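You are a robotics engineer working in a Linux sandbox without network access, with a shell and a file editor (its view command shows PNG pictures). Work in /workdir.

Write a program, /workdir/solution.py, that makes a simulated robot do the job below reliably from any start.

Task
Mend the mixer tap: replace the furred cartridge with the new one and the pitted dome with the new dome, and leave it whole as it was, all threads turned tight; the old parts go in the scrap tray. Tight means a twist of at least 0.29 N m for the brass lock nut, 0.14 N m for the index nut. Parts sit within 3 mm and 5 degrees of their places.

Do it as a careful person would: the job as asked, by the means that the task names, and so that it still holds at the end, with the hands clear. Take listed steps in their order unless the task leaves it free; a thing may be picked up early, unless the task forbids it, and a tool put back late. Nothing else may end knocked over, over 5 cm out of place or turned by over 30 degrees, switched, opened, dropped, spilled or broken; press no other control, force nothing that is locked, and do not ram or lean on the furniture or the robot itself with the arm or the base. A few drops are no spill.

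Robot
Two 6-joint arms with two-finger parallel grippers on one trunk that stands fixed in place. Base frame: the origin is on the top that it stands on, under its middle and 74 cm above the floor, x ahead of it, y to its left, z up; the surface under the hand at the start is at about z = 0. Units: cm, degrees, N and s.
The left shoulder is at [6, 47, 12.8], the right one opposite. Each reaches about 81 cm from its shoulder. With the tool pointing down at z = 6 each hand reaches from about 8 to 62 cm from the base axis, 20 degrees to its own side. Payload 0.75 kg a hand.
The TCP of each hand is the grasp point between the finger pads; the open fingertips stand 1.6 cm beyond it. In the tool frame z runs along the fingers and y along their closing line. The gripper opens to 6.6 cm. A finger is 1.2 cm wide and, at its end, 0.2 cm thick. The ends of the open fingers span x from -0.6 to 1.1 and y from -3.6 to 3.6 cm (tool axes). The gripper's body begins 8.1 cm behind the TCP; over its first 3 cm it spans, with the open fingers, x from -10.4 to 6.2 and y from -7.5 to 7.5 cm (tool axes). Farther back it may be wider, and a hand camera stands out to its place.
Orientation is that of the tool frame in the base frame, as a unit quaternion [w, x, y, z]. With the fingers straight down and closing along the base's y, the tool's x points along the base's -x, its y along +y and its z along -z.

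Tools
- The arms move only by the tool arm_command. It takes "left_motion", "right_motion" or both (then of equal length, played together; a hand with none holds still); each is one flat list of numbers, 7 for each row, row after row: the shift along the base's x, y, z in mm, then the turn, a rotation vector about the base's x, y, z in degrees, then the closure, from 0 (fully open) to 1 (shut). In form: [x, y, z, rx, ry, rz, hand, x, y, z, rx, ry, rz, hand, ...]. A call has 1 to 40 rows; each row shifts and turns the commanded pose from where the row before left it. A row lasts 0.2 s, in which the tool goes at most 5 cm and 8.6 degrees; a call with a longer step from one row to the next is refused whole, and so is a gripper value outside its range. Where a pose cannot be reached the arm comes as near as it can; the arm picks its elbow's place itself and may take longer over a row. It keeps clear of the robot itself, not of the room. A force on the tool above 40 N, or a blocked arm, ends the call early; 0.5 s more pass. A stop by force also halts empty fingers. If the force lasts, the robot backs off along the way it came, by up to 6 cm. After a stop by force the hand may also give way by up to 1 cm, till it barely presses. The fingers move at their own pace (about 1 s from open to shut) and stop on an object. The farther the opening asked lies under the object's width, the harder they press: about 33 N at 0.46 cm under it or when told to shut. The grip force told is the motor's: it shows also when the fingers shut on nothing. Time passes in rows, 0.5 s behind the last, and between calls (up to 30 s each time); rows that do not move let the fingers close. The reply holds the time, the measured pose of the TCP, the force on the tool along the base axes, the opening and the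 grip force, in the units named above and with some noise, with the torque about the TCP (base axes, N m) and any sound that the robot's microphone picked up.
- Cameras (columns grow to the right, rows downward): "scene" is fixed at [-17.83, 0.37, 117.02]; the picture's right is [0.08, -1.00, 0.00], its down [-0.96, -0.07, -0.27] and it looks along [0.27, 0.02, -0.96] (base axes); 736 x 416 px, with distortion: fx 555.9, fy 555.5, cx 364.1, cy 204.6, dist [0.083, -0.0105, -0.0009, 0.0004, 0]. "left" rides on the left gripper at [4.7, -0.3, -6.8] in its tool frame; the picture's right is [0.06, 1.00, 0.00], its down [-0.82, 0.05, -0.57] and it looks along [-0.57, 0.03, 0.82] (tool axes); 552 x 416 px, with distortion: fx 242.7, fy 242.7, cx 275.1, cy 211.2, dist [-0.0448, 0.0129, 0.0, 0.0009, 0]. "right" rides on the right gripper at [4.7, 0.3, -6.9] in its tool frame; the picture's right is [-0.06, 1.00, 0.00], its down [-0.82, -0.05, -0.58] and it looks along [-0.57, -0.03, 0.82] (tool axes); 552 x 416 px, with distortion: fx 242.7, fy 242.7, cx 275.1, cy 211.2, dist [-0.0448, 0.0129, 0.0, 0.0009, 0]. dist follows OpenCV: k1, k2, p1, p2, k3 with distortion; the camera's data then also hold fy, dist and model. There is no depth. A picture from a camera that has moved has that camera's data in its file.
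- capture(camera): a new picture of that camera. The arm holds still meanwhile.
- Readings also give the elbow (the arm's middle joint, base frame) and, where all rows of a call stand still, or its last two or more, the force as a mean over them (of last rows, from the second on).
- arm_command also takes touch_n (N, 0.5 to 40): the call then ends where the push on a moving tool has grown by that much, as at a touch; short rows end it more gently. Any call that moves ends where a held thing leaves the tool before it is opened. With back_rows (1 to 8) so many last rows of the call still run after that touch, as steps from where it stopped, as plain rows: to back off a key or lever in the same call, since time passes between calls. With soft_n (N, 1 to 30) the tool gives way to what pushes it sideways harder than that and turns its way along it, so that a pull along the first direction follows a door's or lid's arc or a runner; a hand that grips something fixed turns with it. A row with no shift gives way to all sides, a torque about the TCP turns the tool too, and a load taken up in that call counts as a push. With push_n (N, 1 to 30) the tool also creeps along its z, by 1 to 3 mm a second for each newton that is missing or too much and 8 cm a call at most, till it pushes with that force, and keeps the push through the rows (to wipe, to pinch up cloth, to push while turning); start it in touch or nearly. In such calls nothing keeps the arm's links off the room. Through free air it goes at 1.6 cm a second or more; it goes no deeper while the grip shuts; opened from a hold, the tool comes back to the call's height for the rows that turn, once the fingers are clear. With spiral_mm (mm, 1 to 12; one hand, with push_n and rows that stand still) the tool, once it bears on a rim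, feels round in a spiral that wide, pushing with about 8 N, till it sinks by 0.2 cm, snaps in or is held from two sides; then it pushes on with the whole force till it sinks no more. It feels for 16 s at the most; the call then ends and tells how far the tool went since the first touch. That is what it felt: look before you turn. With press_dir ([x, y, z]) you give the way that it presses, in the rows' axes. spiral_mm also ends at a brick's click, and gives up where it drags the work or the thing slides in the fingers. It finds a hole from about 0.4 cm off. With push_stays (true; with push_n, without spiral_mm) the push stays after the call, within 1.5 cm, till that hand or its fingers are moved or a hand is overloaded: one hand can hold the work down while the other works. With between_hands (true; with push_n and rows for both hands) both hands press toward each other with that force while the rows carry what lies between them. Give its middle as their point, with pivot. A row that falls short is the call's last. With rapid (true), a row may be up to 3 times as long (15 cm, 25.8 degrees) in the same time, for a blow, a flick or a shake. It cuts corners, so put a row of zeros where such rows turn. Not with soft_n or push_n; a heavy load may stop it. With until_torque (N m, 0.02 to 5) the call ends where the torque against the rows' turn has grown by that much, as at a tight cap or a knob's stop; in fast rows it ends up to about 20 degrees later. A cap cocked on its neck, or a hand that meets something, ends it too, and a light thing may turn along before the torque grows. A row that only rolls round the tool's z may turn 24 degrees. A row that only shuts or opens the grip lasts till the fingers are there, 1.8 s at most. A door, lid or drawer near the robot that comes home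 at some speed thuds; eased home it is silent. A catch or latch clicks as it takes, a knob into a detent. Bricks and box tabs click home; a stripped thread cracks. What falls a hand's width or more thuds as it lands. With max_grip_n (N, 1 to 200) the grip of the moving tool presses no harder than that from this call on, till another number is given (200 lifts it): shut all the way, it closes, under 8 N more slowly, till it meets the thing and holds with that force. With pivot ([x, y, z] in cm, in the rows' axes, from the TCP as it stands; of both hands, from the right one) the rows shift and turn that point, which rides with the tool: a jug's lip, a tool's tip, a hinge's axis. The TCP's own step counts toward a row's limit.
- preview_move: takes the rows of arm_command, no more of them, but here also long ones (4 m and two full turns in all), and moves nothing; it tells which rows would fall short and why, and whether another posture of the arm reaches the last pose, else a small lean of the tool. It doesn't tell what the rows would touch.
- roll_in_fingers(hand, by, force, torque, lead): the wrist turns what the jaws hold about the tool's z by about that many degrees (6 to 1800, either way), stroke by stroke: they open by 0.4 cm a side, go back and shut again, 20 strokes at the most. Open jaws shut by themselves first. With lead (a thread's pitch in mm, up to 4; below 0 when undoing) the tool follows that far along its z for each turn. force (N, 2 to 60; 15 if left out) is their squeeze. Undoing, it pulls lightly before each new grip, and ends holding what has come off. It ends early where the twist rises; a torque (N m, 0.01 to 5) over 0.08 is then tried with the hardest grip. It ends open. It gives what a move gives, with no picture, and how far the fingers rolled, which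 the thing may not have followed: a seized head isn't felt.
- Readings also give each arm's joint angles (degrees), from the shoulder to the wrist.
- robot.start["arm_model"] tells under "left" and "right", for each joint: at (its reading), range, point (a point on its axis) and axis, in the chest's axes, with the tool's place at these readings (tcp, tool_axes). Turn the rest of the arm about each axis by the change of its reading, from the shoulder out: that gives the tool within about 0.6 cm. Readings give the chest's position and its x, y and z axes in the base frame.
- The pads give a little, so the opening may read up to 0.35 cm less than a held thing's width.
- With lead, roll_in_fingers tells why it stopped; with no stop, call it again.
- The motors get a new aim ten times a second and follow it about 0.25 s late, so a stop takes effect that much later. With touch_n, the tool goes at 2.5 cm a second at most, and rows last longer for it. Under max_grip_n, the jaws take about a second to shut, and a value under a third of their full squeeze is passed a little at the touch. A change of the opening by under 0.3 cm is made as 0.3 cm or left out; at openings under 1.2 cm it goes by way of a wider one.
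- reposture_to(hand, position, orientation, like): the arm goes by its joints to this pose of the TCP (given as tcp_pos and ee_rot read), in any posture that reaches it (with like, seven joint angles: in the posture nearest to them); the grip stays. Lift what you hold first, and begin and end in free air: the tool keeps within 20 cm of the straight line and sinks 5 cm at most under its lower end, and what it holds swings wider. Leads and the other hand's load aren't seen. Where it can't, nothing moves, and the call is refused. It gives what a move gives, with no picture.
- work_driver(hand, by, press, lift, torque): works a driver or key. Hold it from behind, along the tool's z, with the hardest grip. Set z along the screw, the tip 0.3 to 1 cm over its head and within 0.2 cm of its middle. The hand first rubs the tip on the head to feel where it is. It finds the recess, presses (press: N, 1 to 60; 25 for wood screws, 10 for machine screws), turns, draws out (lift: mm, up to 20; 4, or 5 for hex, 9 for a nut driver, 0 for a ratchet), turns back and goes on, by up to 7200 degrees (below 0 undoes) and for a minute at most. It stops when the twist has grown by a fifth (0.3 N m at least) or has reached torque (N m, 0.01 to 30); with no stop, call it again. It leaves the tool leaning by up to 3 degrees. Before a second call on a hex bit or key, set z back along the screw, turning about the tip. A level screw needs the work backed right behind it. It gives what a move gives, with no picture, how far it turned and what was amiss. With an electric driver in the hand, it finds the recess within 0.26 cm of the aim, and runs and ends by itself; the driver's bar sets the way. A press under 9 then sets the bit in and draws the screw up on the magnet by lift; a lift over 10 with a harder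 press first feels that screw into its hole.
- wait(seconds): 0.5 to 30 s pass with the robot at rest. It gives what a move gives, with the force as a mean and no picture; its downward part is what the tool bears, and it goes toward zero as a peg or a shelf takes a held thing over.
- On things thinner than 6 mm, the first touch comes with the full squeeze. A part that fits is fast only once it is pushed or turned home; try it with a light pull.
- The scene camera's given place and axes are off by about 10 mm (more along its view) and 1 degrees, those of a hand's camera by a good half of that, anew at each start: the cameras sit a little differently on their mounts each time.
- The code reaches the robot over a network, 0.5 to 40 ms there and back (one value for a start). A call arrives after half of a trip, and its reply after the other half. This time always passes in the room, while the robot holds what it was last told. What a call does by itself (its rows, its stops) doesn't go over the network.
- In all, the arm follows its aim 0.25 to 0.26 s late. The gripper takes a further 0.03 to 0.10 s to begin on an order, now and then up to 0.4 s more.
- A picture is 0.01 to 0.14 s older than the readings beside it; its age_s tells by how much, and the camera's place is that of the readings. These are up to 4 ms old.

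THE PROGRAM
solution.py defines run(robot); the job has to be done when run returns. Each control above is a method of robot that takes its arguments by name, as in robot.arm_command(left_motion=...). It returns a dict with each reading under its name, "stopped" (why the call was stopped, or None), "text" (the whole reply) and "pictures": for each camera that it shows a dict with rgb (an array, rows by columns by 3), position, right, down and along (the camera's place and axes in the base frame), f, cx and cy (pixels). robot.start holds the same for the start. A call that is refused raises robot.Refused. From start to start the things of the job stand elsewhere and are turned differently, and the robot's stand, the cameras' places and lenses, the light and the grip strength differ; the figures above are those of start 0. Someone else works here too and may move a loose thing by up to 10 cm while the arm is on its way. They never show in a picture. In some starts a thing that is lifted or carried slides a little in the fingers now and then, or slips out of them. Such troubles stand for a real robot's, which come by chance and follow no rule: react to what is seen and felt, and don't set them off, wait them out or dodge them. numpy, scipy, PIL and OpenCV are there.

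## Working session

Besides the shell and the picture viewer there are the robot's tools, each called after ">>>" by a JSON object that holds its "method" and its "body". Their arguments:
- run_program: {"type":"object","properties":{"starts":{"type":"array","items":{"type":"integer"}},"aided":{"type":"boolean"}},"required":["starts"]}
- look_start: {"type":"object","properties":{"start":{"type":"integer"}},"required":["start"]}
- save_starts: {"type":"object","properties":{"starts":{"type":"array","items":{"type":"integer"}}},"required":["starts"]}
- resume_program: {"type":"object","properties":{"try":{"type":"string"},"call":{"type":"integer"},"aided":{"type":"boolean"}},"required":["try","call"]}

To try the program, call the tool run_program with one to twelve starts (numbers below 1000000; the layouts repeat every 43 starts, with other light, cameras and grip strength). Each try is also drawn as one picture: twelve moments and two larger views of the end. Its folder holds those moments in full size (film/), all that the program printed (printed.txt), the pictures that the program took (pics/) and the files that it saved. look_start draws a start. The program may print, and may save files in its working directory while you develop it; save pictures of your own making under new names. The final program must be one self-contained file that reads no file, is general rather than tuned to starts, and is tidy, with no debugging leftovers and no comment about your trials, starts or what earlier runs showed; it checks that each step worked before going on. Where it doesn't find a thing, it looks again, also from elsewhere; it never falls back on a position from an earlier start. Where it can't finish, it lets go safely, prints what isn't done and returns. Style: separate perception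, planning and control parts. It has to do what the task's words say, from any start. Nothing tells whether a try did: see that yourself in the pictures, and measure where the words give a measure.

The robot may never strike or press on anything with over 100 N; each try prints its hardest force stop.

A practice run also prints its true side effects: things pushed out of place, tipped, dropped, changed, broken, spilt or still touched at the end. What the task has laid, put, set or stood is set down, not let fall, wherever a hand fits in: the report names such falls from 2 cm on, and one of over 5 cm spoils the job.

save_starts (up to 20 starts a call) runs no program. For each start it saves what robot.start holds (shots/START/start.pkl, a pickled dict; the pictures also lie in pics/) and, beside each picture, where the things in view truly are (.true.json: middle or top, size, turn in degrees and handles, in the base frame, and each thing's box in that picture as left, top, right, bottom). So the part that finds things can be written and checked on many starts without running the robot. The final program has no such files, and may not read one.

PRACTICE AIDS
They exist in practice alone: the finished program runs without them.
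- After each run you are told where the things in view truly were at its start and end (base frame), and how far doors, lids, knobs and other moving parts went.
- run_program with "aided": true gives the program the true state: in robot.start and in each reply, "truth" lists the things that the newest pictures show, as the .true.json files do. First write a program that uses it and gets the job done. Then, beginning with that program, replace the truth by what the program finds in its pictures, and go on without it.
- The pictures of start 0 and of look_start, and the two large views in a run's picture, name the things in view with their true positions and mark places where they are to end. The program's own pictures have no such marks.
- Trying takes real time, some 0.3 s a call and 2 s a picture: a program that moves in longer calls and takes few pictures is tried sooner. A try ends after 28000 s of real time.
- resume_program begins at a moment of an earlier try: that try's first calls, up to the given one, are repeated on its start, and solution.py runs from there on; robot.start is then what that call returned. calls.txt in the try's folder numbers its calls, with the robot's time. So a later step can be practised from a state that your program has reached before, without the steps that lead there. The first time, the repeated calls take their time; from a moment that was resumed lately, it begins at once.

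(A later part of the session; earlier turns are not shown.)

```bash
cd /workdir/dev; cat p2_plan.py
```

```text
# ======================================================================================
# Planning
# ======================================================================================

Grasp = namedtuple("Grasp", "pose room cost")

Thread = namedtuple("Thread", "pitch turns tight")
THREADS = {LOCK_NUT: Thread(0.15, 3.0, 0.29), INDEX_NUT: Thread(0.08, 4.5, 0.14)}

# How a part goes onto the tap: the height at which its foot would catch if it were off centre,
# the height below which it may be let go, and the push that it may take to get there.
Fitting = namedtuple("Fitting", "entry deep force")
FITTINGS = {NEW_CARTRIDGE: Fitting(13.9, 13.65, 22.0), LOCK_NUT: Fitting(15.9, 13.85, 4.0),
            NEW_DOME: Fitting(16.3, 13.3, 5.0), LEVER: Fitting(20.6, 17.7, 10.0), INDEX_NUT: Fitting(20.6, 20.4, 2.0)}

# Turns and pitches of the hand at a fallen part: those from which it can tip the part up, and those that only move it.
TIPPING, MOVING = [(0, 50), (180, -40)], list(itertools.product((0, 180), (0, 20, -20, 35, -35)))
LEVER_LENGTH, ROCKING = 9.4, 42.0

# Where the fingertips press on a push fit: the height of a face above its foot, and their opening.
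Push = namedtuple("Push", "face opening")
PUSHES = {NEW_CARTRIDGE: Push(5.2, 2.75), LEVER: Push(2.4, 1.8)}


def column(centre, radius, top, bottom=0.0):
    """Points on the wall of an upright cylinder."""
    ring = np.array([level(a) for a in np.arange(0, 360, min(60.0, 40.0 / radius))]) * radius
    return np.vstack([ring + at_height(centre, z) for z in np.arange(top, bottom, -1.0)])


def slab(pose, xs, ys, top):
    """Points that fill the upper part of a block."""
    sides = [np.linspace(low, high, int(high - low) + 2) for low, high in (xs, ys)]
    return pose.to_world(list(itertools.product(*sides, np.arange(top, max(0, top - 4), -1.5))))


def middle_of(part, pose):
    return pose.to_world(UP * part.shape.height / 2)


def surface(shape, pose):
    bars = [np.linspace(first, last, 10) for first, last in shape.bars]
    walls = [column((0, 0), r, z, z - 0.1) for r, z, _ in shape.walls[::3]]
    return pose.to_world(np.vstack([ring[::3] for ring, _, _ in shape.rings] + walls + bars + [UP * shape.face]))


MAST = np.vstack([column(MAST_PLACE, 5.1, 4.2), column(MAST_PLACE, 4.4, 6.5, 4), column(MAST_PLACE, 3.3, 10.5, 6),
                  *[column(MAST_PLACE - [0.36 * (z - 8), 0, 0], 2.3, z, z - 1) for z in range(11, 50)]])


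class Bench:
    """What is known of the work place: the tap, the parts, and where the top is bare."""

    LOW, EASEL_HEIGHT, EASEL_SLOPE = 3.0, 29.0, 2.75
    MOST_PROUD = 3.5

    def __init__(self):
        self.tap, self.tray, self.lever_heading = None, None, None
        self.mounted = [OLD_CARTRIDGE, LOCK_NUT, OLD_DOME, LEVER, INDEX_NUT]
        self.proud = 0.0  # how far the topmost part stands above its seat
        self.loose, self.fallen = {}, set()  # a fallen part may lie any way up
        xs, ys = np.meshgrid(np.arange(-14.0, 80), np.arange(-72.0, 48), indexing="ij")
        self.cells = np.stack([xs, ys, np.zeros_like(xs)], -1)
        self.seen, self.bare, self.white, self.easel = (np.zeros(self.cells.shape[:2], bool) for _ in range(4))

    def note(self, view):
        near = np.linalg.norm(self.cells - view.camera.p, axis=2) < 3.2 * view.camera.p[2]
        self.seen |= near & (view.sees(self.cells) > 0.9)
        self.bare |= near & (view.shows("wood", self.cells) > 0.6)
        self.white |= near & (view.shows("white", self.cells) > 0.5)

    def seat(self, part, axis=None):
        return standing(at_height(self.tap.p if axis is None else axis, part.seat), self.lever_heading)

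    def put_on(self, part, foot):
        self.mounted.append(part)
        self.proud = float(np.clip(foot - part.seat, 0.0, self.MOST_PROUD))

    def take_off(self, part):
        self.mounted.remove(part)
        self.proud = 0.0

    def lose(self, part, point):
        self.loose[part] = standing(self.ground(point))
        self.fallen.add(part)

    @property
    def top(self):
        tops = [part.seat + part.shape.height + (1.0 if part is LEVER else 0.0) for part in self.mounted]
        return max([TAP_BODY.height] + tops) + self.proud

    def fixtures(self):
        spout = self.tap @ standing((0, 0, 0), SPOUT_HEADING)
        board = slab(self.tap, *np.outer(BOARD_HALF, [-1, 1]), BOARD_HEIGHT)
        hoses = slab(self.tap, (4.5, 12), (-4.5, 4.5), 1.5)
        return np.vstack([board, hoses, slab(spout, (0, 12.3), (-1.7, 1.7), 11.0), surface(TAP_BODY, self.tap), MAST])

    def things(self, without=None):
        points = [self.fixtures()]
        points += [surface(part.shape, self.seat(part)) for part in self.mounted if part is not without]
        points += [surface(part.shape, pose) for part, pose in self.loose.items() if part is not without]
        if LEVER in self.mounted:  # the hand rises straight up, so it must not get under the bar
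            points += [surface(LEVER.shape, self.seat(LEVER).shifted(-UP * z)) for z in (3, 6, 9)]
        if self.tray is not None:
            side = np.linspace(-TRAY_HALF, TRAY_HALF, 18)
            points += [(self.tray @ standing((0, 0, 0), yaw)).to_world([(TRAY_HALF, y, TRAY_RIM) for y in side])
                       for yaw in (0, 90, 180, 270)]
        return np.vstack(points)

    def covered(self):
        """The cells that are covered by anything but the known things."""
        known = cKDTree(self.things()[:, :2]).query(self.cells[..., :2])[0] < 2.2
        return self.seen & ~self.bare & ~known & ~self.in_tray(self.cells)

    def find_easel(self):
        """Outline the leaflet's easel, a large white thing. It is hollow, with the top showing under it,
        so the outline is made convex and takes in the white specks near it. The back wall is marked with it."""
        ahead = self.cells[..., 0]
        white = self.covered() & self.white & (ahead > 5)
        self.easel = opened(closed(white, 5), 7)
        for patch in patches(self.easel & (ahead < 62)):
            self.easel |= convex(patch | (white & (ahead < 62) & grown(patch, 21)))

    def clutter(self):
        """Points on the easel, whose near face slopes back, and on whatever else covers the top."""
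        tops = np.minimum(self.LOW + self.EASEL_SLOPE * np.cumsum(self.easel, axis=0), self.EASEL_HEIGHT)
        rim = self.easel & grown(~self.easel, 3)
        return np.vstack([self.cells[opened(self.covered(), 2)] + UP * self.LOW,
                          *[self.cells[rim & (tops > z)] + UP * z for z in np.arange(self.LOW, self.EASEL_HEIGHT, 2.0)],
                          (self.cells + UP * tops[..., None])[:, ::2][self.easel[:, ::2]]])

    def obstacles(self, without=None):
        return np.vstack([self.things(without), self.clutter()]) if self.tap else np.zeros((0, 3))

    def hazards(self, spot):
        """The obstacles for a hand that comes low over an unknown thing: any clutter near it may be tall."""
        clutter = self.clutter()
        near = clutter[np.linalg.norm((clutter - spot)[:, :2], axis=1) < 15]
        return np.vstack([self.obstacles(), *[near + UP * z for z in range(3, 16, 3)]])

    def in_tray(self, points, margin=0.0):
        if self.tray is None:
            return np.zeros(np.shape(points)[:-1], bool)
        return np.abs(self.tray.to_local(points)[..., :2]).max(-1) < TRAY_HALF - margin

    def ground(self, point):
        """The point of the top, or of the tray's floor, below this one."""
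        return at_height(point, TRAY_FLOOR if self.in_tray(point) else 0.0)

    def room_for(self, part, points):
        """How far these points lie, seen from above, from anything but this part."""
        return cKDTree(self.obstacles(part)[:, :2]).query(points[..., :2])[0]

    def neighbours(self, part):
        """The other loose parts that may be in the way of a hand at this one, the most troublesome first."""
        middle = middle_of(part, self.loose[part])
        points = {other: surface(other.shape, pose) for other, pose in self.loose.items() if other is not part}
        room = {other: np.min(np.linalg.norm((some - middle)[:, :2], axis=1) - 0.6 * some[:, 2])
                for other, some in points.items()}
        return sorted((other for other in room if room[other] < part.shape.radius + 3.0), key=room.get)

    def vacant(self, part, middle):
        """The cells of the top and of the tray around `middle` on which nothing but this part is known to be."""
        cells = self.cells[(self.bare | self.in_tray(self.cells)) & ~self.easel]
        return cells[(self.room_for(part, cells) > 1.2) & (np.linalg.norm(cells - middle, axis=1) < 20)]

    def parking_spots(self, part, shoulder, avoid):
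        """Roomy bare spots within easy reach, as the poses that the part is to have there; the best first."""
        points = np.vstack([self.obstacles(part), self.cells[~self.bare], *avoid])
        heights = np.minimum(points[:, 2], 12.0)
        trees = [(cKDTree(points[heights >= z][:, :2]), 0.3 * z) for z in (0, 4, 10)]
        spots = self.cells[self.bare]
        reach = np.linalg.norm((spots - shoulder)[:, :2], axis=1)
        inboard = (spots[:, 0] > shoulder[0]) & (np.abs(spots[:, 1]) < abs(shoulder[1]) + 10)
        spots = spots[(reach > 25) & (reach < 45) & inboard & ~self.in_tray(spots)]
        options = []
        for turned in (40, -40, 80, -80) if len(part.shape.bars) else (0,):
            yaws = np.arctan2(*(spots - shoulder).T[1::-1]) + np.radians(turned)
            ends = spots + np.c_[np.cos(yaws), np.sin(yaws), 0 * yaws] * (6.0 if len(part.shape.bars) else 0.0)
            room = np.min([tree.query(some[:, :2])[0] - extra for tree, extra in trees for some in (spots, ends)], 0)
            merit = np.minimum(room, 9.0) - 0.06 * np.linalg.norm(spots - self.tap.p, axis=1) - 0.005 * abs(turned)
            options += [(merit[k], room[k], spots[k], np.degrees(yaws[k])) for k in np.argsort(merit)[-1:]]
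        options.sort(key=lambda option: -option[0])
        return [standing(spot, yaw) for _, room, spot, yaw in options if room > part.shape.radius + 1.5]

    def tray_spot(self, part):
        """The corner of the tray that is farthest from what lies in it."""
        inset = TRAY_HALF - part.shape.radius - 1.3
        corners = self.tray.to_world([(x, y, TRAY_FLOOR) for x in (inset, -inset) for y in (inset, -inset)])
        others = [pose.p for other, pose in self.loose.items() if other is not part and self.in_tray(pose.p)]
        return max(corners, key=lambda corner: np.linalg.norm(corner - (others or [self.tap.p]), axis=1).min())


def clearance(model, q, opening, obstacles):
    """The least distance from the hand and the arm at these joint readings to the obstacles and the top."""
    tool, joints, _ = model.chain.links(q + model.offsets)
    half = opening / 2
    boxes = np.array([[-0.6, 1.1, half, half + 0.6, 0.6, 1.6], [-1.1, 1.4, half, half + 1.3, -1.0, 0.6],
                      [-1.9, 2.0, half, half + 2.3, -3.2, -1.0], [-2.9, 2.9, half, half + 2.7, -7.8, -3.2],
                      [-2.5, 2.5, 0, 7.6, -11.0, -7.7], [3.0, 6.3, 0, 1.4, -10.5, -7.0],
                      [-11.5, -3.0, 0, 2.7, -14.5, -9.3], [-3.6, 3.6, 0, 3.6, -24.0, -8.5]])
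    local = tool.to_local(obstacles)
    local = local[np.abs(local + [0, 0, 10]).max(1) < 18]
    local[:, 1] = np.abs(local[:, 1])
    outside = np.maximum(boxes[:, None, 0::2] - local, local - boxes[:, None, 1::2])
    room = (np.linalg.norm(np.maximum(outside, 0), axis=2) + np.minimum(outside.max(2), 0)).min(initial=10.0)
    body = [corner for x0, x1, _, y, z0, z1 in boxes[4:] for corner in itertools.product((x0, x1), (-y, y), (z0, z1))]
    room = min(room, tool.to_world(body)[:, 2].min())
    high = obstacles[obstacles[:, 2] > 8]
    for first, last in ((joints[1], joints[2]), (joints[2], joints[4])):
        share = np.clip((high - first) @ (last - first) / np.sum((last - first) ** 2), 0, 1)
        room = min(room, np.linalg.norm(high - first - share[:, None] * (last - first), axis=1).min(initial=14.0) - 4.0)
    return room


def room_on_way_up(model, pose, opening, obstacles):
    """The least clearance at this pose and on the way from it up to the height of crossings."""
    q, above = model.joints_for(pose), model.reaching(Pose(at_height(pose.p, max(pose.p[2], 24.0)), pose.R))
    path = above and model.line(q, above, 2.5)
    return min(clearance(model, joints, opening, obstacles) for joints in [q, *path]) if path else -np.inf


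def choose_grasp(model, obstacles, poses, opening, rise):
    """The roomiest, plainest of these poses of the hand from which it can rise by so much; or None."""
    def fuss(pose):
        slant = np.degrees(np.arccos(min(-pose.R[2, 2], 1.0)))
        return 0.025 * slant + 0.002 * abs(wrap(yaw_of(pose) - heading(pose.p - model.chain.shoulder)))

    best = None
    for pose in sorted(poses, key=fuss):
        if best and best.cost < fuss(pose) - 2.5:
            break
        q = model.joints_for(pose)
        if q is None or abs(q[5]) > 165 or model.joints_for(pose.shifted(UP * rise)) is None:
            continue
        room = clearance(model, q, opening, obstacles)
        cost = fuss(pose) - min(room, 2.5) + 2 * max(0.0, 1.2 - room)
        if best is None or cost < best.cost:
            best = Grasp(pose, room, cost)
    return best


def low_grasp(model, obstacles, part, contact, attitudes):
    """A free pose of the hand, with one of these yaws and pitches, whose fingertips close on `contact`; or None."""
    tips = Pose(np.array([-0.25, 0, -1]), np.eye(3))
    poses = [hand_pose(at_height(contact, max(contact[2], 1.25)), yaw, pitch) @ tips for yaw, pitch in attitudes]
    grasp = choose_grasp(model, obstacles, poses, part.opening, 5.0)
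    return grasp.pose if grasp and room_on_way_up(model, grasp.pose, part.opening, obstacles) > 0.2 else None


def fallen_grasp(model, obstacles, part, place, attitudes):
    """A grasp on the wall of a part that lies on its side or upside down, in one of these attitudes; or None.

    Fingers that slant toward the part's foot can tip it up by a quarter turn."""
    if part is LEVER:
        askew = () if on_side(place) else (0, 35, -35) if attitudes is MOVING else (0,)
        yaws = [heading(place.R[:, 0]) + angle for angle in askew]
    else:
        yaws = [heading(-place.R[:, 2])] if on_side(place) else range(0, 360, 15)
    return low_grasp(model, obstacles, part, place.to_world(UP * (part.grip - 1.0)),
                     [(yaw + turned, pitch) for yaw in yaws for turned, pitch in attitudes])


def end_grasp(model, obstacles, part, place):
    """A grasp on the two ends of a short part that lies on its side, above its middle; or None."""
    if not on_side(place) or part.shape.height > part.width:
        return None
    return low_grasp(model, obstacles, part, middle_of(part, place) + UP * 0.7,
                     [(heading(place.R[:, 2]) + 90 + turned, pitch) for turned, pitch in MOVING if abs(pitch) < 30])


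def tipping_grasps(model, obstacles, part, place):
    """The poses of the hand that it takes to tip the part up where it lies: for the lever two, else one; or None."""
    if part is not LEVER:
        grasps = [fallen_grasp(model, obstacles, part, place, TIPPING)]
    elif cKDTree(obstacles[obstacles[:, 2] > 4, :2]).query(surface(part.shape, place)[:, :2])[0].min() > 5:
        grasps = [fallen_grasp(model, obstacles, part, place, [attitude]) for attitude in TIPPING]
    else:
        return None
    return grasps if all(grasps) else None


def lever_swing(place, last):
    """Poses of the hand, ending near `last`, that swing the lever's hub down to `place` about the tip of its bar."""
    along = level(heading(place.R[:, 0]))
    hub = at_height(place.to_world(UP * (LEVER.grip - 1.0)), 1.4)
    poses = []
    for slope in np.arange(66.0, 10.0, -2.5):
        flatter = turn(np.cross(along, UP) * max(slope - 30.0, 0.0) * 0.45)
        angle = np.radians(slope)
        moved = at_height(hub, 0) + LEVER_LENGTH * (along * (1 - np.cos(angle)) + UP * np.sin(angle))
        poses.append(Pose(moved + flatter @ (last.p - hub), flatter @ last.R))
    return poses


def upright_pitch(hold):
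    """The pitch of the hand at which a part that it holds this way stands upright."""
    return float(np.degrees(np.arctan2(-hold.R[0, 2], -hold.R[2, 2])))


def resting_poses(part, hold, spot, yaws):
    """Poses of a held part on `spot`, as nearly upright as the hand can bring it.

    Held by its ends, it is put on the edge of its foot, so that it rocks upright when the fingers draw back."""
    if by_ends(hold):
        lean = turn([-np.sign(hold.R[2, 1]) * ROCKING, 0, 0])
        foot = spot + UP * part.shape.radius * np.sin(np.radians(ROCKING))
        return [Pose(foot, turn(UP * yaw) @ lean) for yaw in yaws]
    tip = min((0, 90, -90, 180), key=lambda angle: max(abs(wrap(upright_pitch(hold) + angle - 7)), 55))
    return [resting(part.shape, spot, turn(UP * (yaw + tip)) @ turn(-hold.R[1] * tip)) for yaw in yaws]


def leaning_grasp(model, part, place):
    """A grasp of a leaning part whose fingers close square to its axis, along a line as level as can be."""
    contact = place.to_world(UP * (part.grip - 1.0))
    angles = range(55, 126, 5) if part is LEVER else range(0, 180, 5)
    across = min((place.R @ level(angle) for angle in angles), key=lambda line: abs(line[2]))
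    for share, closing in itertools.product((1.0, 0.5, 0.0), (across, -across)):
        down = -share * place.R[:, 2] - (1 - share) * UP
        down = unit(down - closing * (down @ closing))
        grasp = Pose(contact - down, np.c_[np.cross(closing, down), closing, down])
        if all(model.joints_for(grasp.shifted(UP * rise)) is not None for rise in (0.0, 3.0)):
            return grasp
    raise Trouble(f"the fingers can't get at the {part.name}")


def viewpoint(model, obstacles, target, yaw, slant, height, sides):
    """A free pose, this high or higher, whose camera sees `target` over the fingers, off centre by one of `sides`."""
    sides = sorted(sides, key=lambda side: np.linalg.norm(target + level(yaw + 90) * side - model.chain.shoulder))
    pitches = sorted(range(0, 46, 5), key=lambda pitch: abs(pitch - slant))
    for extra, pitch, side in itertools.product((0, 5, 10, 15), pitches, sides):
        pose = hand_pose(at_height(target, height + extra), yaw, pitch)
        camera = (pose @ model.mount()).p
        ahead = (camera[2] - target[2]) * np.tan(np.radians(pitch + 13)) - (pose.p - camera) @ level(yaw)
        pose = pose.shifted(level(yaw + 90) * side - level(yaw) * ahead)
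        q = model.joints_for(pose)
        cramped = np.linalg.norm((pose.p - model.chain.shoulder)[:2]) < 14
        if q is None or q[2] < Chain.BENT_ELBOW or abs(q[0]) > 105 or cramped:
            continue
        if room_on_way_up(model, pose, MAX_OPENING, obstacles) > 2:
            return pose
    return None


def survey_poses(model):
    """High poses whose pictures cover the top around the arm: first the far part, then the near one."""
    shoulder = at_height(model.chain.shoulder, 0)
    inward = -np.sign(shoulder[1])
    stations = [(30, 30, 35), (30, 60, 35), (30, 90, 35), (30, 95, 0), (30, 60, 0), (18, 70, 0), (18, 25, 0),
                (30, 25, 0), (30, -10, 0)]
    return [hand_pose(shoulder + level(inward * swing) * reach + UP * 35, inward * swing, pitch)
            for reach, swing, pitch in stations]


def rest_pose(model):
    return hand_pose(at_height(model.chain.shoulder, 36) + level(0) * 24, 0)


def crossing(model, q, goal, height, opening, obstacles):
    """The two poses above the start and the goal between which the hand crosses, as low as is safe; or None."""
    start, best = model.tool(q), (-np.inf, None)
    for extra in (0, 4, 8, 12):
        z = max(height + extra, min(start.p[2], 36.0), goal.p[2])
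        vias = [model.reaching(Pose(at_height(pose.p, z), pose.R)) for pose in (start, goal)]
        path = model.line(model.joints_for(vias[0]), vias[1], 2.5) if all(vias) else None
        to_mast = [clearance(model, joints, opening, MAST) for joints in path or ()]
        if path and min(to_mast) >= min(to_mast[0], 1.5):
            room = min(clearance(model, joints, opening, obstacles) for joints in path) if len(obstacles) else 10.0
            if room > best[0] + 0.3:
                best = (room, vias)
            if room > 1.2:
                break
    return best[1]


def route(model, q, goal, *conditions):
    """The poses to pass on the way to `goal`: straight across, or else by way of the rest pose; or None."""
    vias = crossing(model, q, goal, *conditions)
    if vias:
        return vias
    first = crossing(model, q, rest_pose(model), *conditions)
    second = first and crossing(model, model.joints_for(first[1]), goal, *conditions)
    return second and first + second
```

```bash
cd /workdir/dev; cat p4_hand.py
```

```text
class Hand(Arm):
    """An arm with its camera: it looks, carries parts, and works on the tap."""

    GRIP_FORCE = 30.0
    HOVER = 3.5
    STROKE = 235.0
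    SURE, LIKELY = 0.28, 0.18

    def __init__(self, robot, side, bench):
        super().__init__(robot, side, ArmModel(robot.start, side))
        self.bench, self.calibration = bench, Calibration(self.model)
        self.calibrated = False
        self.part, self.hold = None, None

    # --- looking ---

    def picture(self):
        self.rest(2)
        return self.robot.capture(camera=self.side)["pictures"][self.side]["rgb"]

    def look(self, past_load=True):
        rgb = self.picture()
        covered = finger_shadows(self.model.lens, self.model.mount(), self.width)
        if self.part and past_load:
            points = self.model.mount().to_local(surface(self.part.shape, self.hold) * [1.1, 1.1, 1])
            covered.append(cv2.convexHull(self.model.lens.project(points).astype(np.float32))[:, 0])
        view = View(rgb, self.model.lens, self.model.camera(self.q), covered, self.q)
        if self.calibrated and past_load and view.camera.p[2] > 20:
            self.bench.note(view)
        return view

    def look_at(self, target, turned=0.0, height=None):
        """A picture of `target`, the camera `turned` from outward: from above, or aslant from this height."""
        obstacles = self.bench.hazards(target) if height else self.bench.obstacles()
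        sides = [0.0]
        if self.part:  # look past the held part, on a side that it leaves free
            across = surface(self.part.shape, self.hold)[:, 1]
            sides = [side for side in (14.0, -14.0) if side * (across.max() + across.min()) > -14.0]
        pose = viewpoint(self.model, obstacles, target, heading(target - self.chain.shoulder) + turned,
                         20 if height else 0, height or max(self.carry_height, 24.0), sides)
        if pose is None or self.way_to(pose) is None:
            return None
        self.go(pose)
        return self.look()

    def look_round(self, target, turns, height=None):
        return list(filter(None, (self.look_at(target, turned, height) for turned in turns)))

    def measure(self, part, near, reach):
        """The pose of a part that stands on the level of `near`, in a new picture; or None."""
        sightings = find(self.look(), part.shape, near, reach, count=3, guesses=[near])
        return sightings[0].pose if sightings[0].score > self.LIKELY else None

    def see_on_tap(self, part):
        """The pose of the tap's topmost part, or None. One picture will do only where the part shows
        near its seat and is expected there; else it is seen from three sides."""
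        seat, rise, views = self.bench.seat(part, self.tap), Bench.MOST_PROUD + 0.5, []
        for turned in (None, 70, -70):
            if turned is not None:
                self.go(self.over_tap(max(self.pose.p[2], self.bench.top + 2.6), self.outward + turned))
            views.append(self.look())
            if self.bench.proud < 1.0:
                sighting = find_on_tap(views[-1], part.shape, seat, rise)
                if sighting.score > self.SURE and sighting.pose.p[2] < part.seat + 0.8:
                    return sighting.pose
        sighting = find_leaning(views, part.shape, seat, rise)
        return sighting.pose if sighting.score > self.SURE else None

    def inspect(self):
        """Measure how the held part sits in the fingers; returns whether it shows there."""
        closing = self.pose.R[:, 1]
        ahead = unit(np.cross(closing, UP))
        frame = Pose(self.pose.p, np.c_[ahead, closing, np.cross(ahead, closing)])
        view = self.look(past_load=False)
        view.camera = frame.inverse() @ view.camera
        sighting = find_held(view, self.part.shape, frame.inverse() @ self.pose @ self.hold)
        if sighting.score > self.SURE:
            self.hold = self.pose.inverse() @ frame @ sighting.pose
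        return sighting.score > self.SURE

    # --- calibrating ---

    def wake(self):
        """Open the hand at a safe height and find out how its camera sits."""
        self.anchor()
        self.open()
        for pose in survey_poses(self.model)[-2:] + [rest_pose(self.model)]:
            self.glide(pose)
            if self.calibration.fit_fingers(self.picture(), self.width) > 0.6:
                return
        raise Trouble("the fingers don't show in the hand's camera")

    def _views_of_tap(self, stations):
        views = []
        for back, z, turned, pitch in stations:
            point = at_height(self.tap, z) - level(self.outward) * back
            pose = self.model.reaching(hand_pose(point, self.outward + turned, pitch))
            if pose is not None:
                self.go(pose)
                views.append(self.look())
        return views

    def calibrate(self, guess, spread, shape, height):
        """Calibrate the arm on the tap, whose topmost part has this shape; returns the pictures, or None."""
        fit = self.calibration
        fit.marks, self.model.errors[:6] = [], 0.0
        fit.expect_tap(guess, spread, 10.0)
        views = self._views_of_tap([(14, 30, 0, 20), (9, 29, 0, 5), (5, 29, 45, 0), (5, 29, -45, 0)])
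        fit.fit_tap(views, shape, height, reach=6.0, screws=0)
        if len(fit.marks) < 2:
            return None
        if LEVER in self.bench.mounted and self.bench.tap is None:
            lever = spin(views, LEVER.shape, standing(at_height(self.tap, LEVER.seat)))
            fit.expect_tap(standing(self.tap, heading(lever.R[:, 0]) - SPOUT_HEADING), spread, 10.0)
        fit.fit_tap(views, shape, height, reach=2.0, screws=14)
        fit.fit_tap(views, shape, height, reach=1.5, screws=6)
        views += self._views_of_tap([(1, 25, -110, 0), (0, 25, -55, 0), (0, 25, 0, 0), (0, 25, 55, 0), (1, 25, 110, 0),
                                     (12, 24.5, 0, 25)])
        for reach, screws in ((1.5, 9), (0.8, 3)):
            fit.fit_tap(views, shape, height, reach, screws)
        self.calibrated = fit.quality() >= 14
        return views if self.calibrated else None

    @property
    def tap(self):
        """The foot of the tap's axis, as this hand has measured it."""
        return self.calibration.tap_pose().p

    @property
    def outward(self):
        """The heading from the shoulder to the tap."""
        return heading(self.tap - self.chain.shoulder)

    # --- moving about ---

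    @property
    def foot(self):
        """The held part's foot."""
        return self.pose.to_world(self.hold.p)

    @property
    def carry_height(self):
        return self.bench.top + 1.6 + (np.linalg.norm(self.hold.p) if self.part else 1.6)

    def way_to(self, goal):
        return route(self.model, self.q, goal, self.carry_height, self.width, self.bench.obstacles())

    def go(self, goal):
        """Rise, make up for any height that is still missing, cross, and come down to `goal`."""
        vias = self.way_to(goal)
        if vias is None:
            raise Trouble("a pose is out of reach")
        for pose, step in ((vias[0], 2.0), *((via, 3.0) for via in vias), (goal, 1.5)):
            if self.astray(pose):
                self.glide(pose, step)
            if not self.anchored:
                self.anchor()

    def astray(self, pose):
        return np.linalg.norm(self.error(pose)) > 0.4 or np.linalg.norm(rotvec_of(pose.R @ self.pose.R.T)) > 2

    def retreat(self):
        if not self.anchored and self.pose.p[2] > self.carry_height:
            self.anchor()
        self.go(rest_pose(self.model))

    def placing(self, place, rise=0.0):
        """The pose of the hand at which the held part is so far above `place`."""
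        return place.shifted(UP * rise) @ self.hold.inverse()

    # --- picking up and setting down ---

    def grip(self, part, place, grasp):
        """Come down on the part at `place`, aiming by the camera if it stands, and shut the fingers."""
        self.open(part.opening)
        self.go(self.hover_over(grasp))
        floor = place.p[2]
        for _ in range(0 if leans(place) else 3):
            seen = self.measure(part, Pose(at_height(place.p, floor), place.R), 3.0)
            if seen is None or np.linalg.norm((seen.p - place.p)[:2]) > 1.8 or seen.R[:, 0] @ place.R[:, 0] < 0.98:
                raise Trouble(f"the {part.name} is not where it was")
            shift, place = seen.p - place.p, seen
            grasp = grasp.shifted(shift)
            if np.linalg.norm(shift[:2]) < 0.25:
                break
            self.settle(self.hover_over(grasp), within=0.08)
        self._come_down(part, place, grasp)
        self.shut_on(part, 0.93 * part.shape.height if by_ends(self.hold) else part.width)

    def grip_on_tap(self, part, yaw):
        """Grip the tap's topmost part, with this yaw unless it leans; returns its pose, or None if it isn't there."""
        self.open(part.opening)
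        self.go(self.over_tap(max(part.seat + part.grip + 3.0, self.bench.top + 2.0), yaw))
        place = self.see_on_tap(part)
        if place is None:
            return None
        if leans(place):
            grasp = leaning_grasp(self.model, part, place)
        else:
            rise = place.p[2] - part.seat
            grasp = self.on_axis(part.seat + part.grip + (rise if rise > 0.25 else 0.0), yaw)
            place = standing(grasp.p - UP * part.grip, heading(place.R[:, 0]))
        if np.linalg.norm(rotvec_of(grasp.R @ self.pose.R.T)) > 10:
            self.go(self.hover_over(grasp))
        self._come_down(part, place, grasp)
        if self.close(self.GRIP_FORCE) < 1.0:
            self.rise_from(part)
            return None
        self.check_grip(part, part.width)
        return place

    def _come_down(self, part, place, grasp):
        self.settle(self.hover_over(grasp), within=0.08)
        if self.slide(grasp, 4.0, step=0.7) > 0.5:
            raise Trouble(f"something is in the way of the fingers at the {part.name}")
        self.settle(grasp, within=0.06)
        self.hold = self.pose.inverse() @ place

    def hover_over(self, grasp):
        poses = [grasp.shifted(UP * rise) for rise in (self.HOVER, 3.0, 2.5, 2.0)]
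        return next(filter(self.model.at_ease, poses), poses[-1])

    def shut_on(self, part, width):
        self.close(self.GRIP_FORCE)
        self.check_grip(part, width)

    def check_grip(self, part, width):
        if abs(self.width - width) > 0.3:
            raise Trouble(f"the fingers don't hold the {part.name}")
        self.held = self.width

    def carry(self, part):
        """The gripped part is free: lift it a little and see how it sits."""
        self.part = part
        self.bench.loose.pop(part, None)
        self.bench.fallen.discard(part)
        if part in self.bench.mounted:
            self.bench.take_off(part)
            rise = self.bench.top + 0.8 - self.foot[2]
        else:
            rise = 4.0
        self.glide(self.model.reaching(self.pose.shifted(UP * max(rise, 0.3)), bend=0.0) or self.pose, step=0.6)
        self.inspect()

    def release(self, width):
        self.relax()
        self.part = None
        self.open(min(width, MAX_OPENING))

    def let_go(self):
        """Lower whatever the fingers hold until it rests, and open them."""
        if self.held:
            self.slide(self.pose.shifted(-UP * (self.foot[2] + 1.0 if self.part else 2.0)), 3.0, step=0.4)
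        self.release(max(self.width + 1.2, 4.0))

    def set_down(self, place):
        """Lower the held part until it rests at `place`, let go and see that it stands."""
        part, bench = self.part, self.bench
        self.go(self.placing(place, 3.5))
        self.inspect()
        self.settle(self.placing(place, 1.2), self.hold.p, within=0.12)
        self.slide(self.placing(place, -1.0), 3.0, step=0.2)
        if self.foot[2] - place.p[2] > 1.6:
            raise Trouble(f"the {part.name} meets something before it stands")
        place = bench.loose[part] = Pose(at_height(self.foot, place.p[2]), place.R)
        bench.fallen.add(part)
        self.release(self.width + (0.7 if by_ends(self.hold) else 1.2))
        self.glide(self.pose.shifted((-self.pose.R[:, 2] if by_ends(self.hold) else UP) * self.HOVER), step=0.8)
        if not leans(place):
            seen = self.measure(part, place, 2.0)
            if seen is None:
                raise Trouble(f"the {part.name} doesn't stand where it was put")
            bench.loose[part] = Pose(at_height(seen.p, place.p[2]), seen.R)
            bench.fallen.discard(part)

    def turn_over(self, place, first, last):
        """Turn over the lever, which lies on its back: roll the hand till the bar hangs down, stand the bar on its
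        tip, and swing the hub down about that, so that it swivels between the pads."""
        swing = lever_swing(place, last)
        self.grip(LEVER, place, first)
        self.glide(first.shifted(UP * (LEVER_LENGTH + 2.0)), step=1.0)
        self.glide(swing[0].shifted(UP * 2.0), step=1.0)
        self.slide(swing[0].shifted(-UP), 3.0)
        for pose in swing[1:]:
            self.lean(pose, 4.0)
        self.slide(self.pose.shifted(-UP), 3.0)
        self.release(LEVER.opening)
        self.glide(self.pose.shifted(UP * self.HOVER), step=0.8)

    # --- working on the tap ---

    def on_axis(self, z, yaw):
        return hand_pose(at_height(self.tap, z), yaw)

    def over_tap(self, z, yaw):
        pose = self.model.reaching(self.on_axis(z, yaw))
        if pose is None:
            raise Trouble("the tap is out of reach")
        return pose

    def stroke_yaw(self, way):
        """The yaw from which a full stroke can be turned: `way` is 1 to tighten and -1 to undo."""
        return self.outward + way * self.STROKE / 2

    def rises(self, travel, force):
        """Pull the gripped part straight up; returns whether it comes along by `travel`."""
        return self.slide(self.pose.shifted(UP * travel), force, step=0.35) < 0.3

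    def _grip_again(self, part, z, way):
        """Let go of the nut, turn back for a new stroke and grip it at the height z."""
        self.release(part.width + 1.1)
        goal = self.on_axis(z, self.stroke_yaw(way))
        self.roll(self.model.joints_for(goal)[5] - self.q[5])
        self.settle(goal, within=0.06)
        self.shut_on(part, part.width)

    def unscrew(self, part):
        """Undo the gripped nut under a steady light pull, so that it rises as soon as it is free."""
        thread = THREADS[part]
        for stroke in range(1, int(thread.turns * 360 / self.STROKE) + 7):
            free = self.pose.p[2] + 0.25
            self.lean(self.pose.shifted(UP * (0.2 if self.stretched else 0.35)), -4.0)
            for _ in range(5):
                if self.pose.p[2] < free:
                    self.roll(-self.STROKE / 5)
            self.press(UP * 0.3)
            if self.pose.p[2] > free and self.rises(0.9, 7.0):
                return
            risen = min(stroke * self.STROKE / 360, thread.turns) * thread.pitch
            self._grip_again(part, part.seat + part.grip + risen, -1)
        raise Trouble(f"the {part.name} doesn't come off its thread")

    def lower_onto_tap(self, attitude):
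        """Lower the held part along the tap's axis until it rests, feeling round where it catches."""
        def over(offset, z):
            return self.placing(Pose(at_height(self.tap + offset, z), attitude))

        fitting = FITTINGS[self.part]
        force = fitting.force if abs(upright_pitch(self.hold)) < 12 else min(fitting.force, 8.0)
        above = over(0, max(fitting.entry, self.bench.top) + 1.3)
        self.go(self.model.reaching(above) or above)
        start = max(fitting.entry, self.bench.top) + 0.5
        offsets = [0, 0] + [level(a) * r for r, step in ((0.15, 90), (0.3, 60)) for a in range(0, 360, step)]
        for offset in offsets:
            if not self.inspect() or self.hold.inverse().p[2] < self.part.grip - 0.7:
                raise Trouble(f"the {self.part.name} doesn't sit right in the fingers")
            for z in sorted({min(start, max(self.foot[2], fitting.entry + 0.5)), fitting.entry + 0.5}, reverse=True):
                if self.model.joints_for(over(offset, z)) is not None:
                    self.settle(over(offset, z), self.hold.p, within=0.04 if z < fitting.entry + 0.6 else 0.15)
            self.slide(over(offset, fitting.entry - 0.8), min(force, 6.0), step=0.2)
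            if self.foot[2] < fitting.entry - 0.2:
                self.slide(over(0, self.part.seat - 0.5), force, step=0.3)
                if self.foot[2] < fitting.deep and np.linalg.norm((self.foot - self.tap)[:2]) < 0.7:
                    return
            self.slide(over(offset, fitting.entry + 0.5), 25.0, step=0.4)
        raise Trouble(f"the {self.part.name} doesn't go onto the tap")

    def _tighten(self, thread, running, step):
        """One stroke. Returns how far it turned and, once the nut is tight, the twist beyond the `running` one."""
        turned, firm = 0.0, []
        while turned < self.STROKE - 1:
            angle = min(3.0 if firm else step, self.STROKE - turned)
            self.roll(angle)
            turned += angle
            if self.twist - np.median(running) < 0.65 * thread.tight:
                firm = []
                running.append(self.twist)
                continue
            firm.append(self.steady_twist() - np.median(running))
            slipping = len(firm) >= 6 and np.mean(firm[-3:]) < np.mean(firm[-6:-3]) + 0.005
            if firm[-1] > 1.6 * thread.tight or (slipping and np.mean(firm[-4:]) > 1.15 * thread.tight):
                return turned, max(firm)
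        return turned, None

    def screw_on(self, part):
        """Turn the gripped nut, which rests on its thread, till it proves tight in two grips; returns the twist."""
        thread, total, running, was_tight = THREADS[part], 0.0, [0.1] * 3, False
        while total < (thread.turns + 4) * 360:
            self.lean(self.pose, 1.5)
            early = total + self.STROKE < 0.66 * thread.turns * 360
            turned, twist = self._tighten(thread, running, 3.0 if was_tight else 40.0 if early else 10.0)
            total += turned
            if twist:
                self.roll(-1.0)
            if twist and was_tight and turned < 45:
                self.release(part.opening)
                if total < 0.55 * thread.turns * 360:
                    raise Trouble(f"the {part.name} jams on its thread")
                return twist
            was_tight = bool(twist)
            self._grip_again(part, part.seat + part.grip + 0.15, 1)
        raise Trouble(f"the {part.name} doesn't get tight")

    def rise_from(self, part):
        """Take the open fingers straight up from the tap's topmost part."""
        self.open(part.opening)
        above = Pose(at_height(self.pose.p, part.seat + self.bench.proud + part.grip + 3.0), self.pose.R)
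        self.glide(self.model.reaching(above) or above, step=0.8)

    def push_home(self, part):
        """Press on a face of the tap's topmost part with both fingertips, till it snaps in or goes no farther."""
        near = np.linalg.norm((self.pose.p - self.tap)[:2]) < 3 and abs(self.q[5]) < 150
        yaw = yaw_of(self.pose) if near else self.outward
        seated = self.on_axis(part.seat + PUSHES[part].face + 1.6, yaw)
        above = seated.shifted(UP * (self.bench.proud + 1.5))
        self.go(above.shifted(UP * 0.5))
        self.open(PUSHES[part].opening)
        self.settle(above, within=0.06)
        self.slide(seated.shifted(-UP * 0.6), 28.0, step=0.25, until="snap")
        self.relax()
        self.glide(self.pose.shifted(UP * 2.0), step=0.8)
        self.bench.proud = 0.0
```

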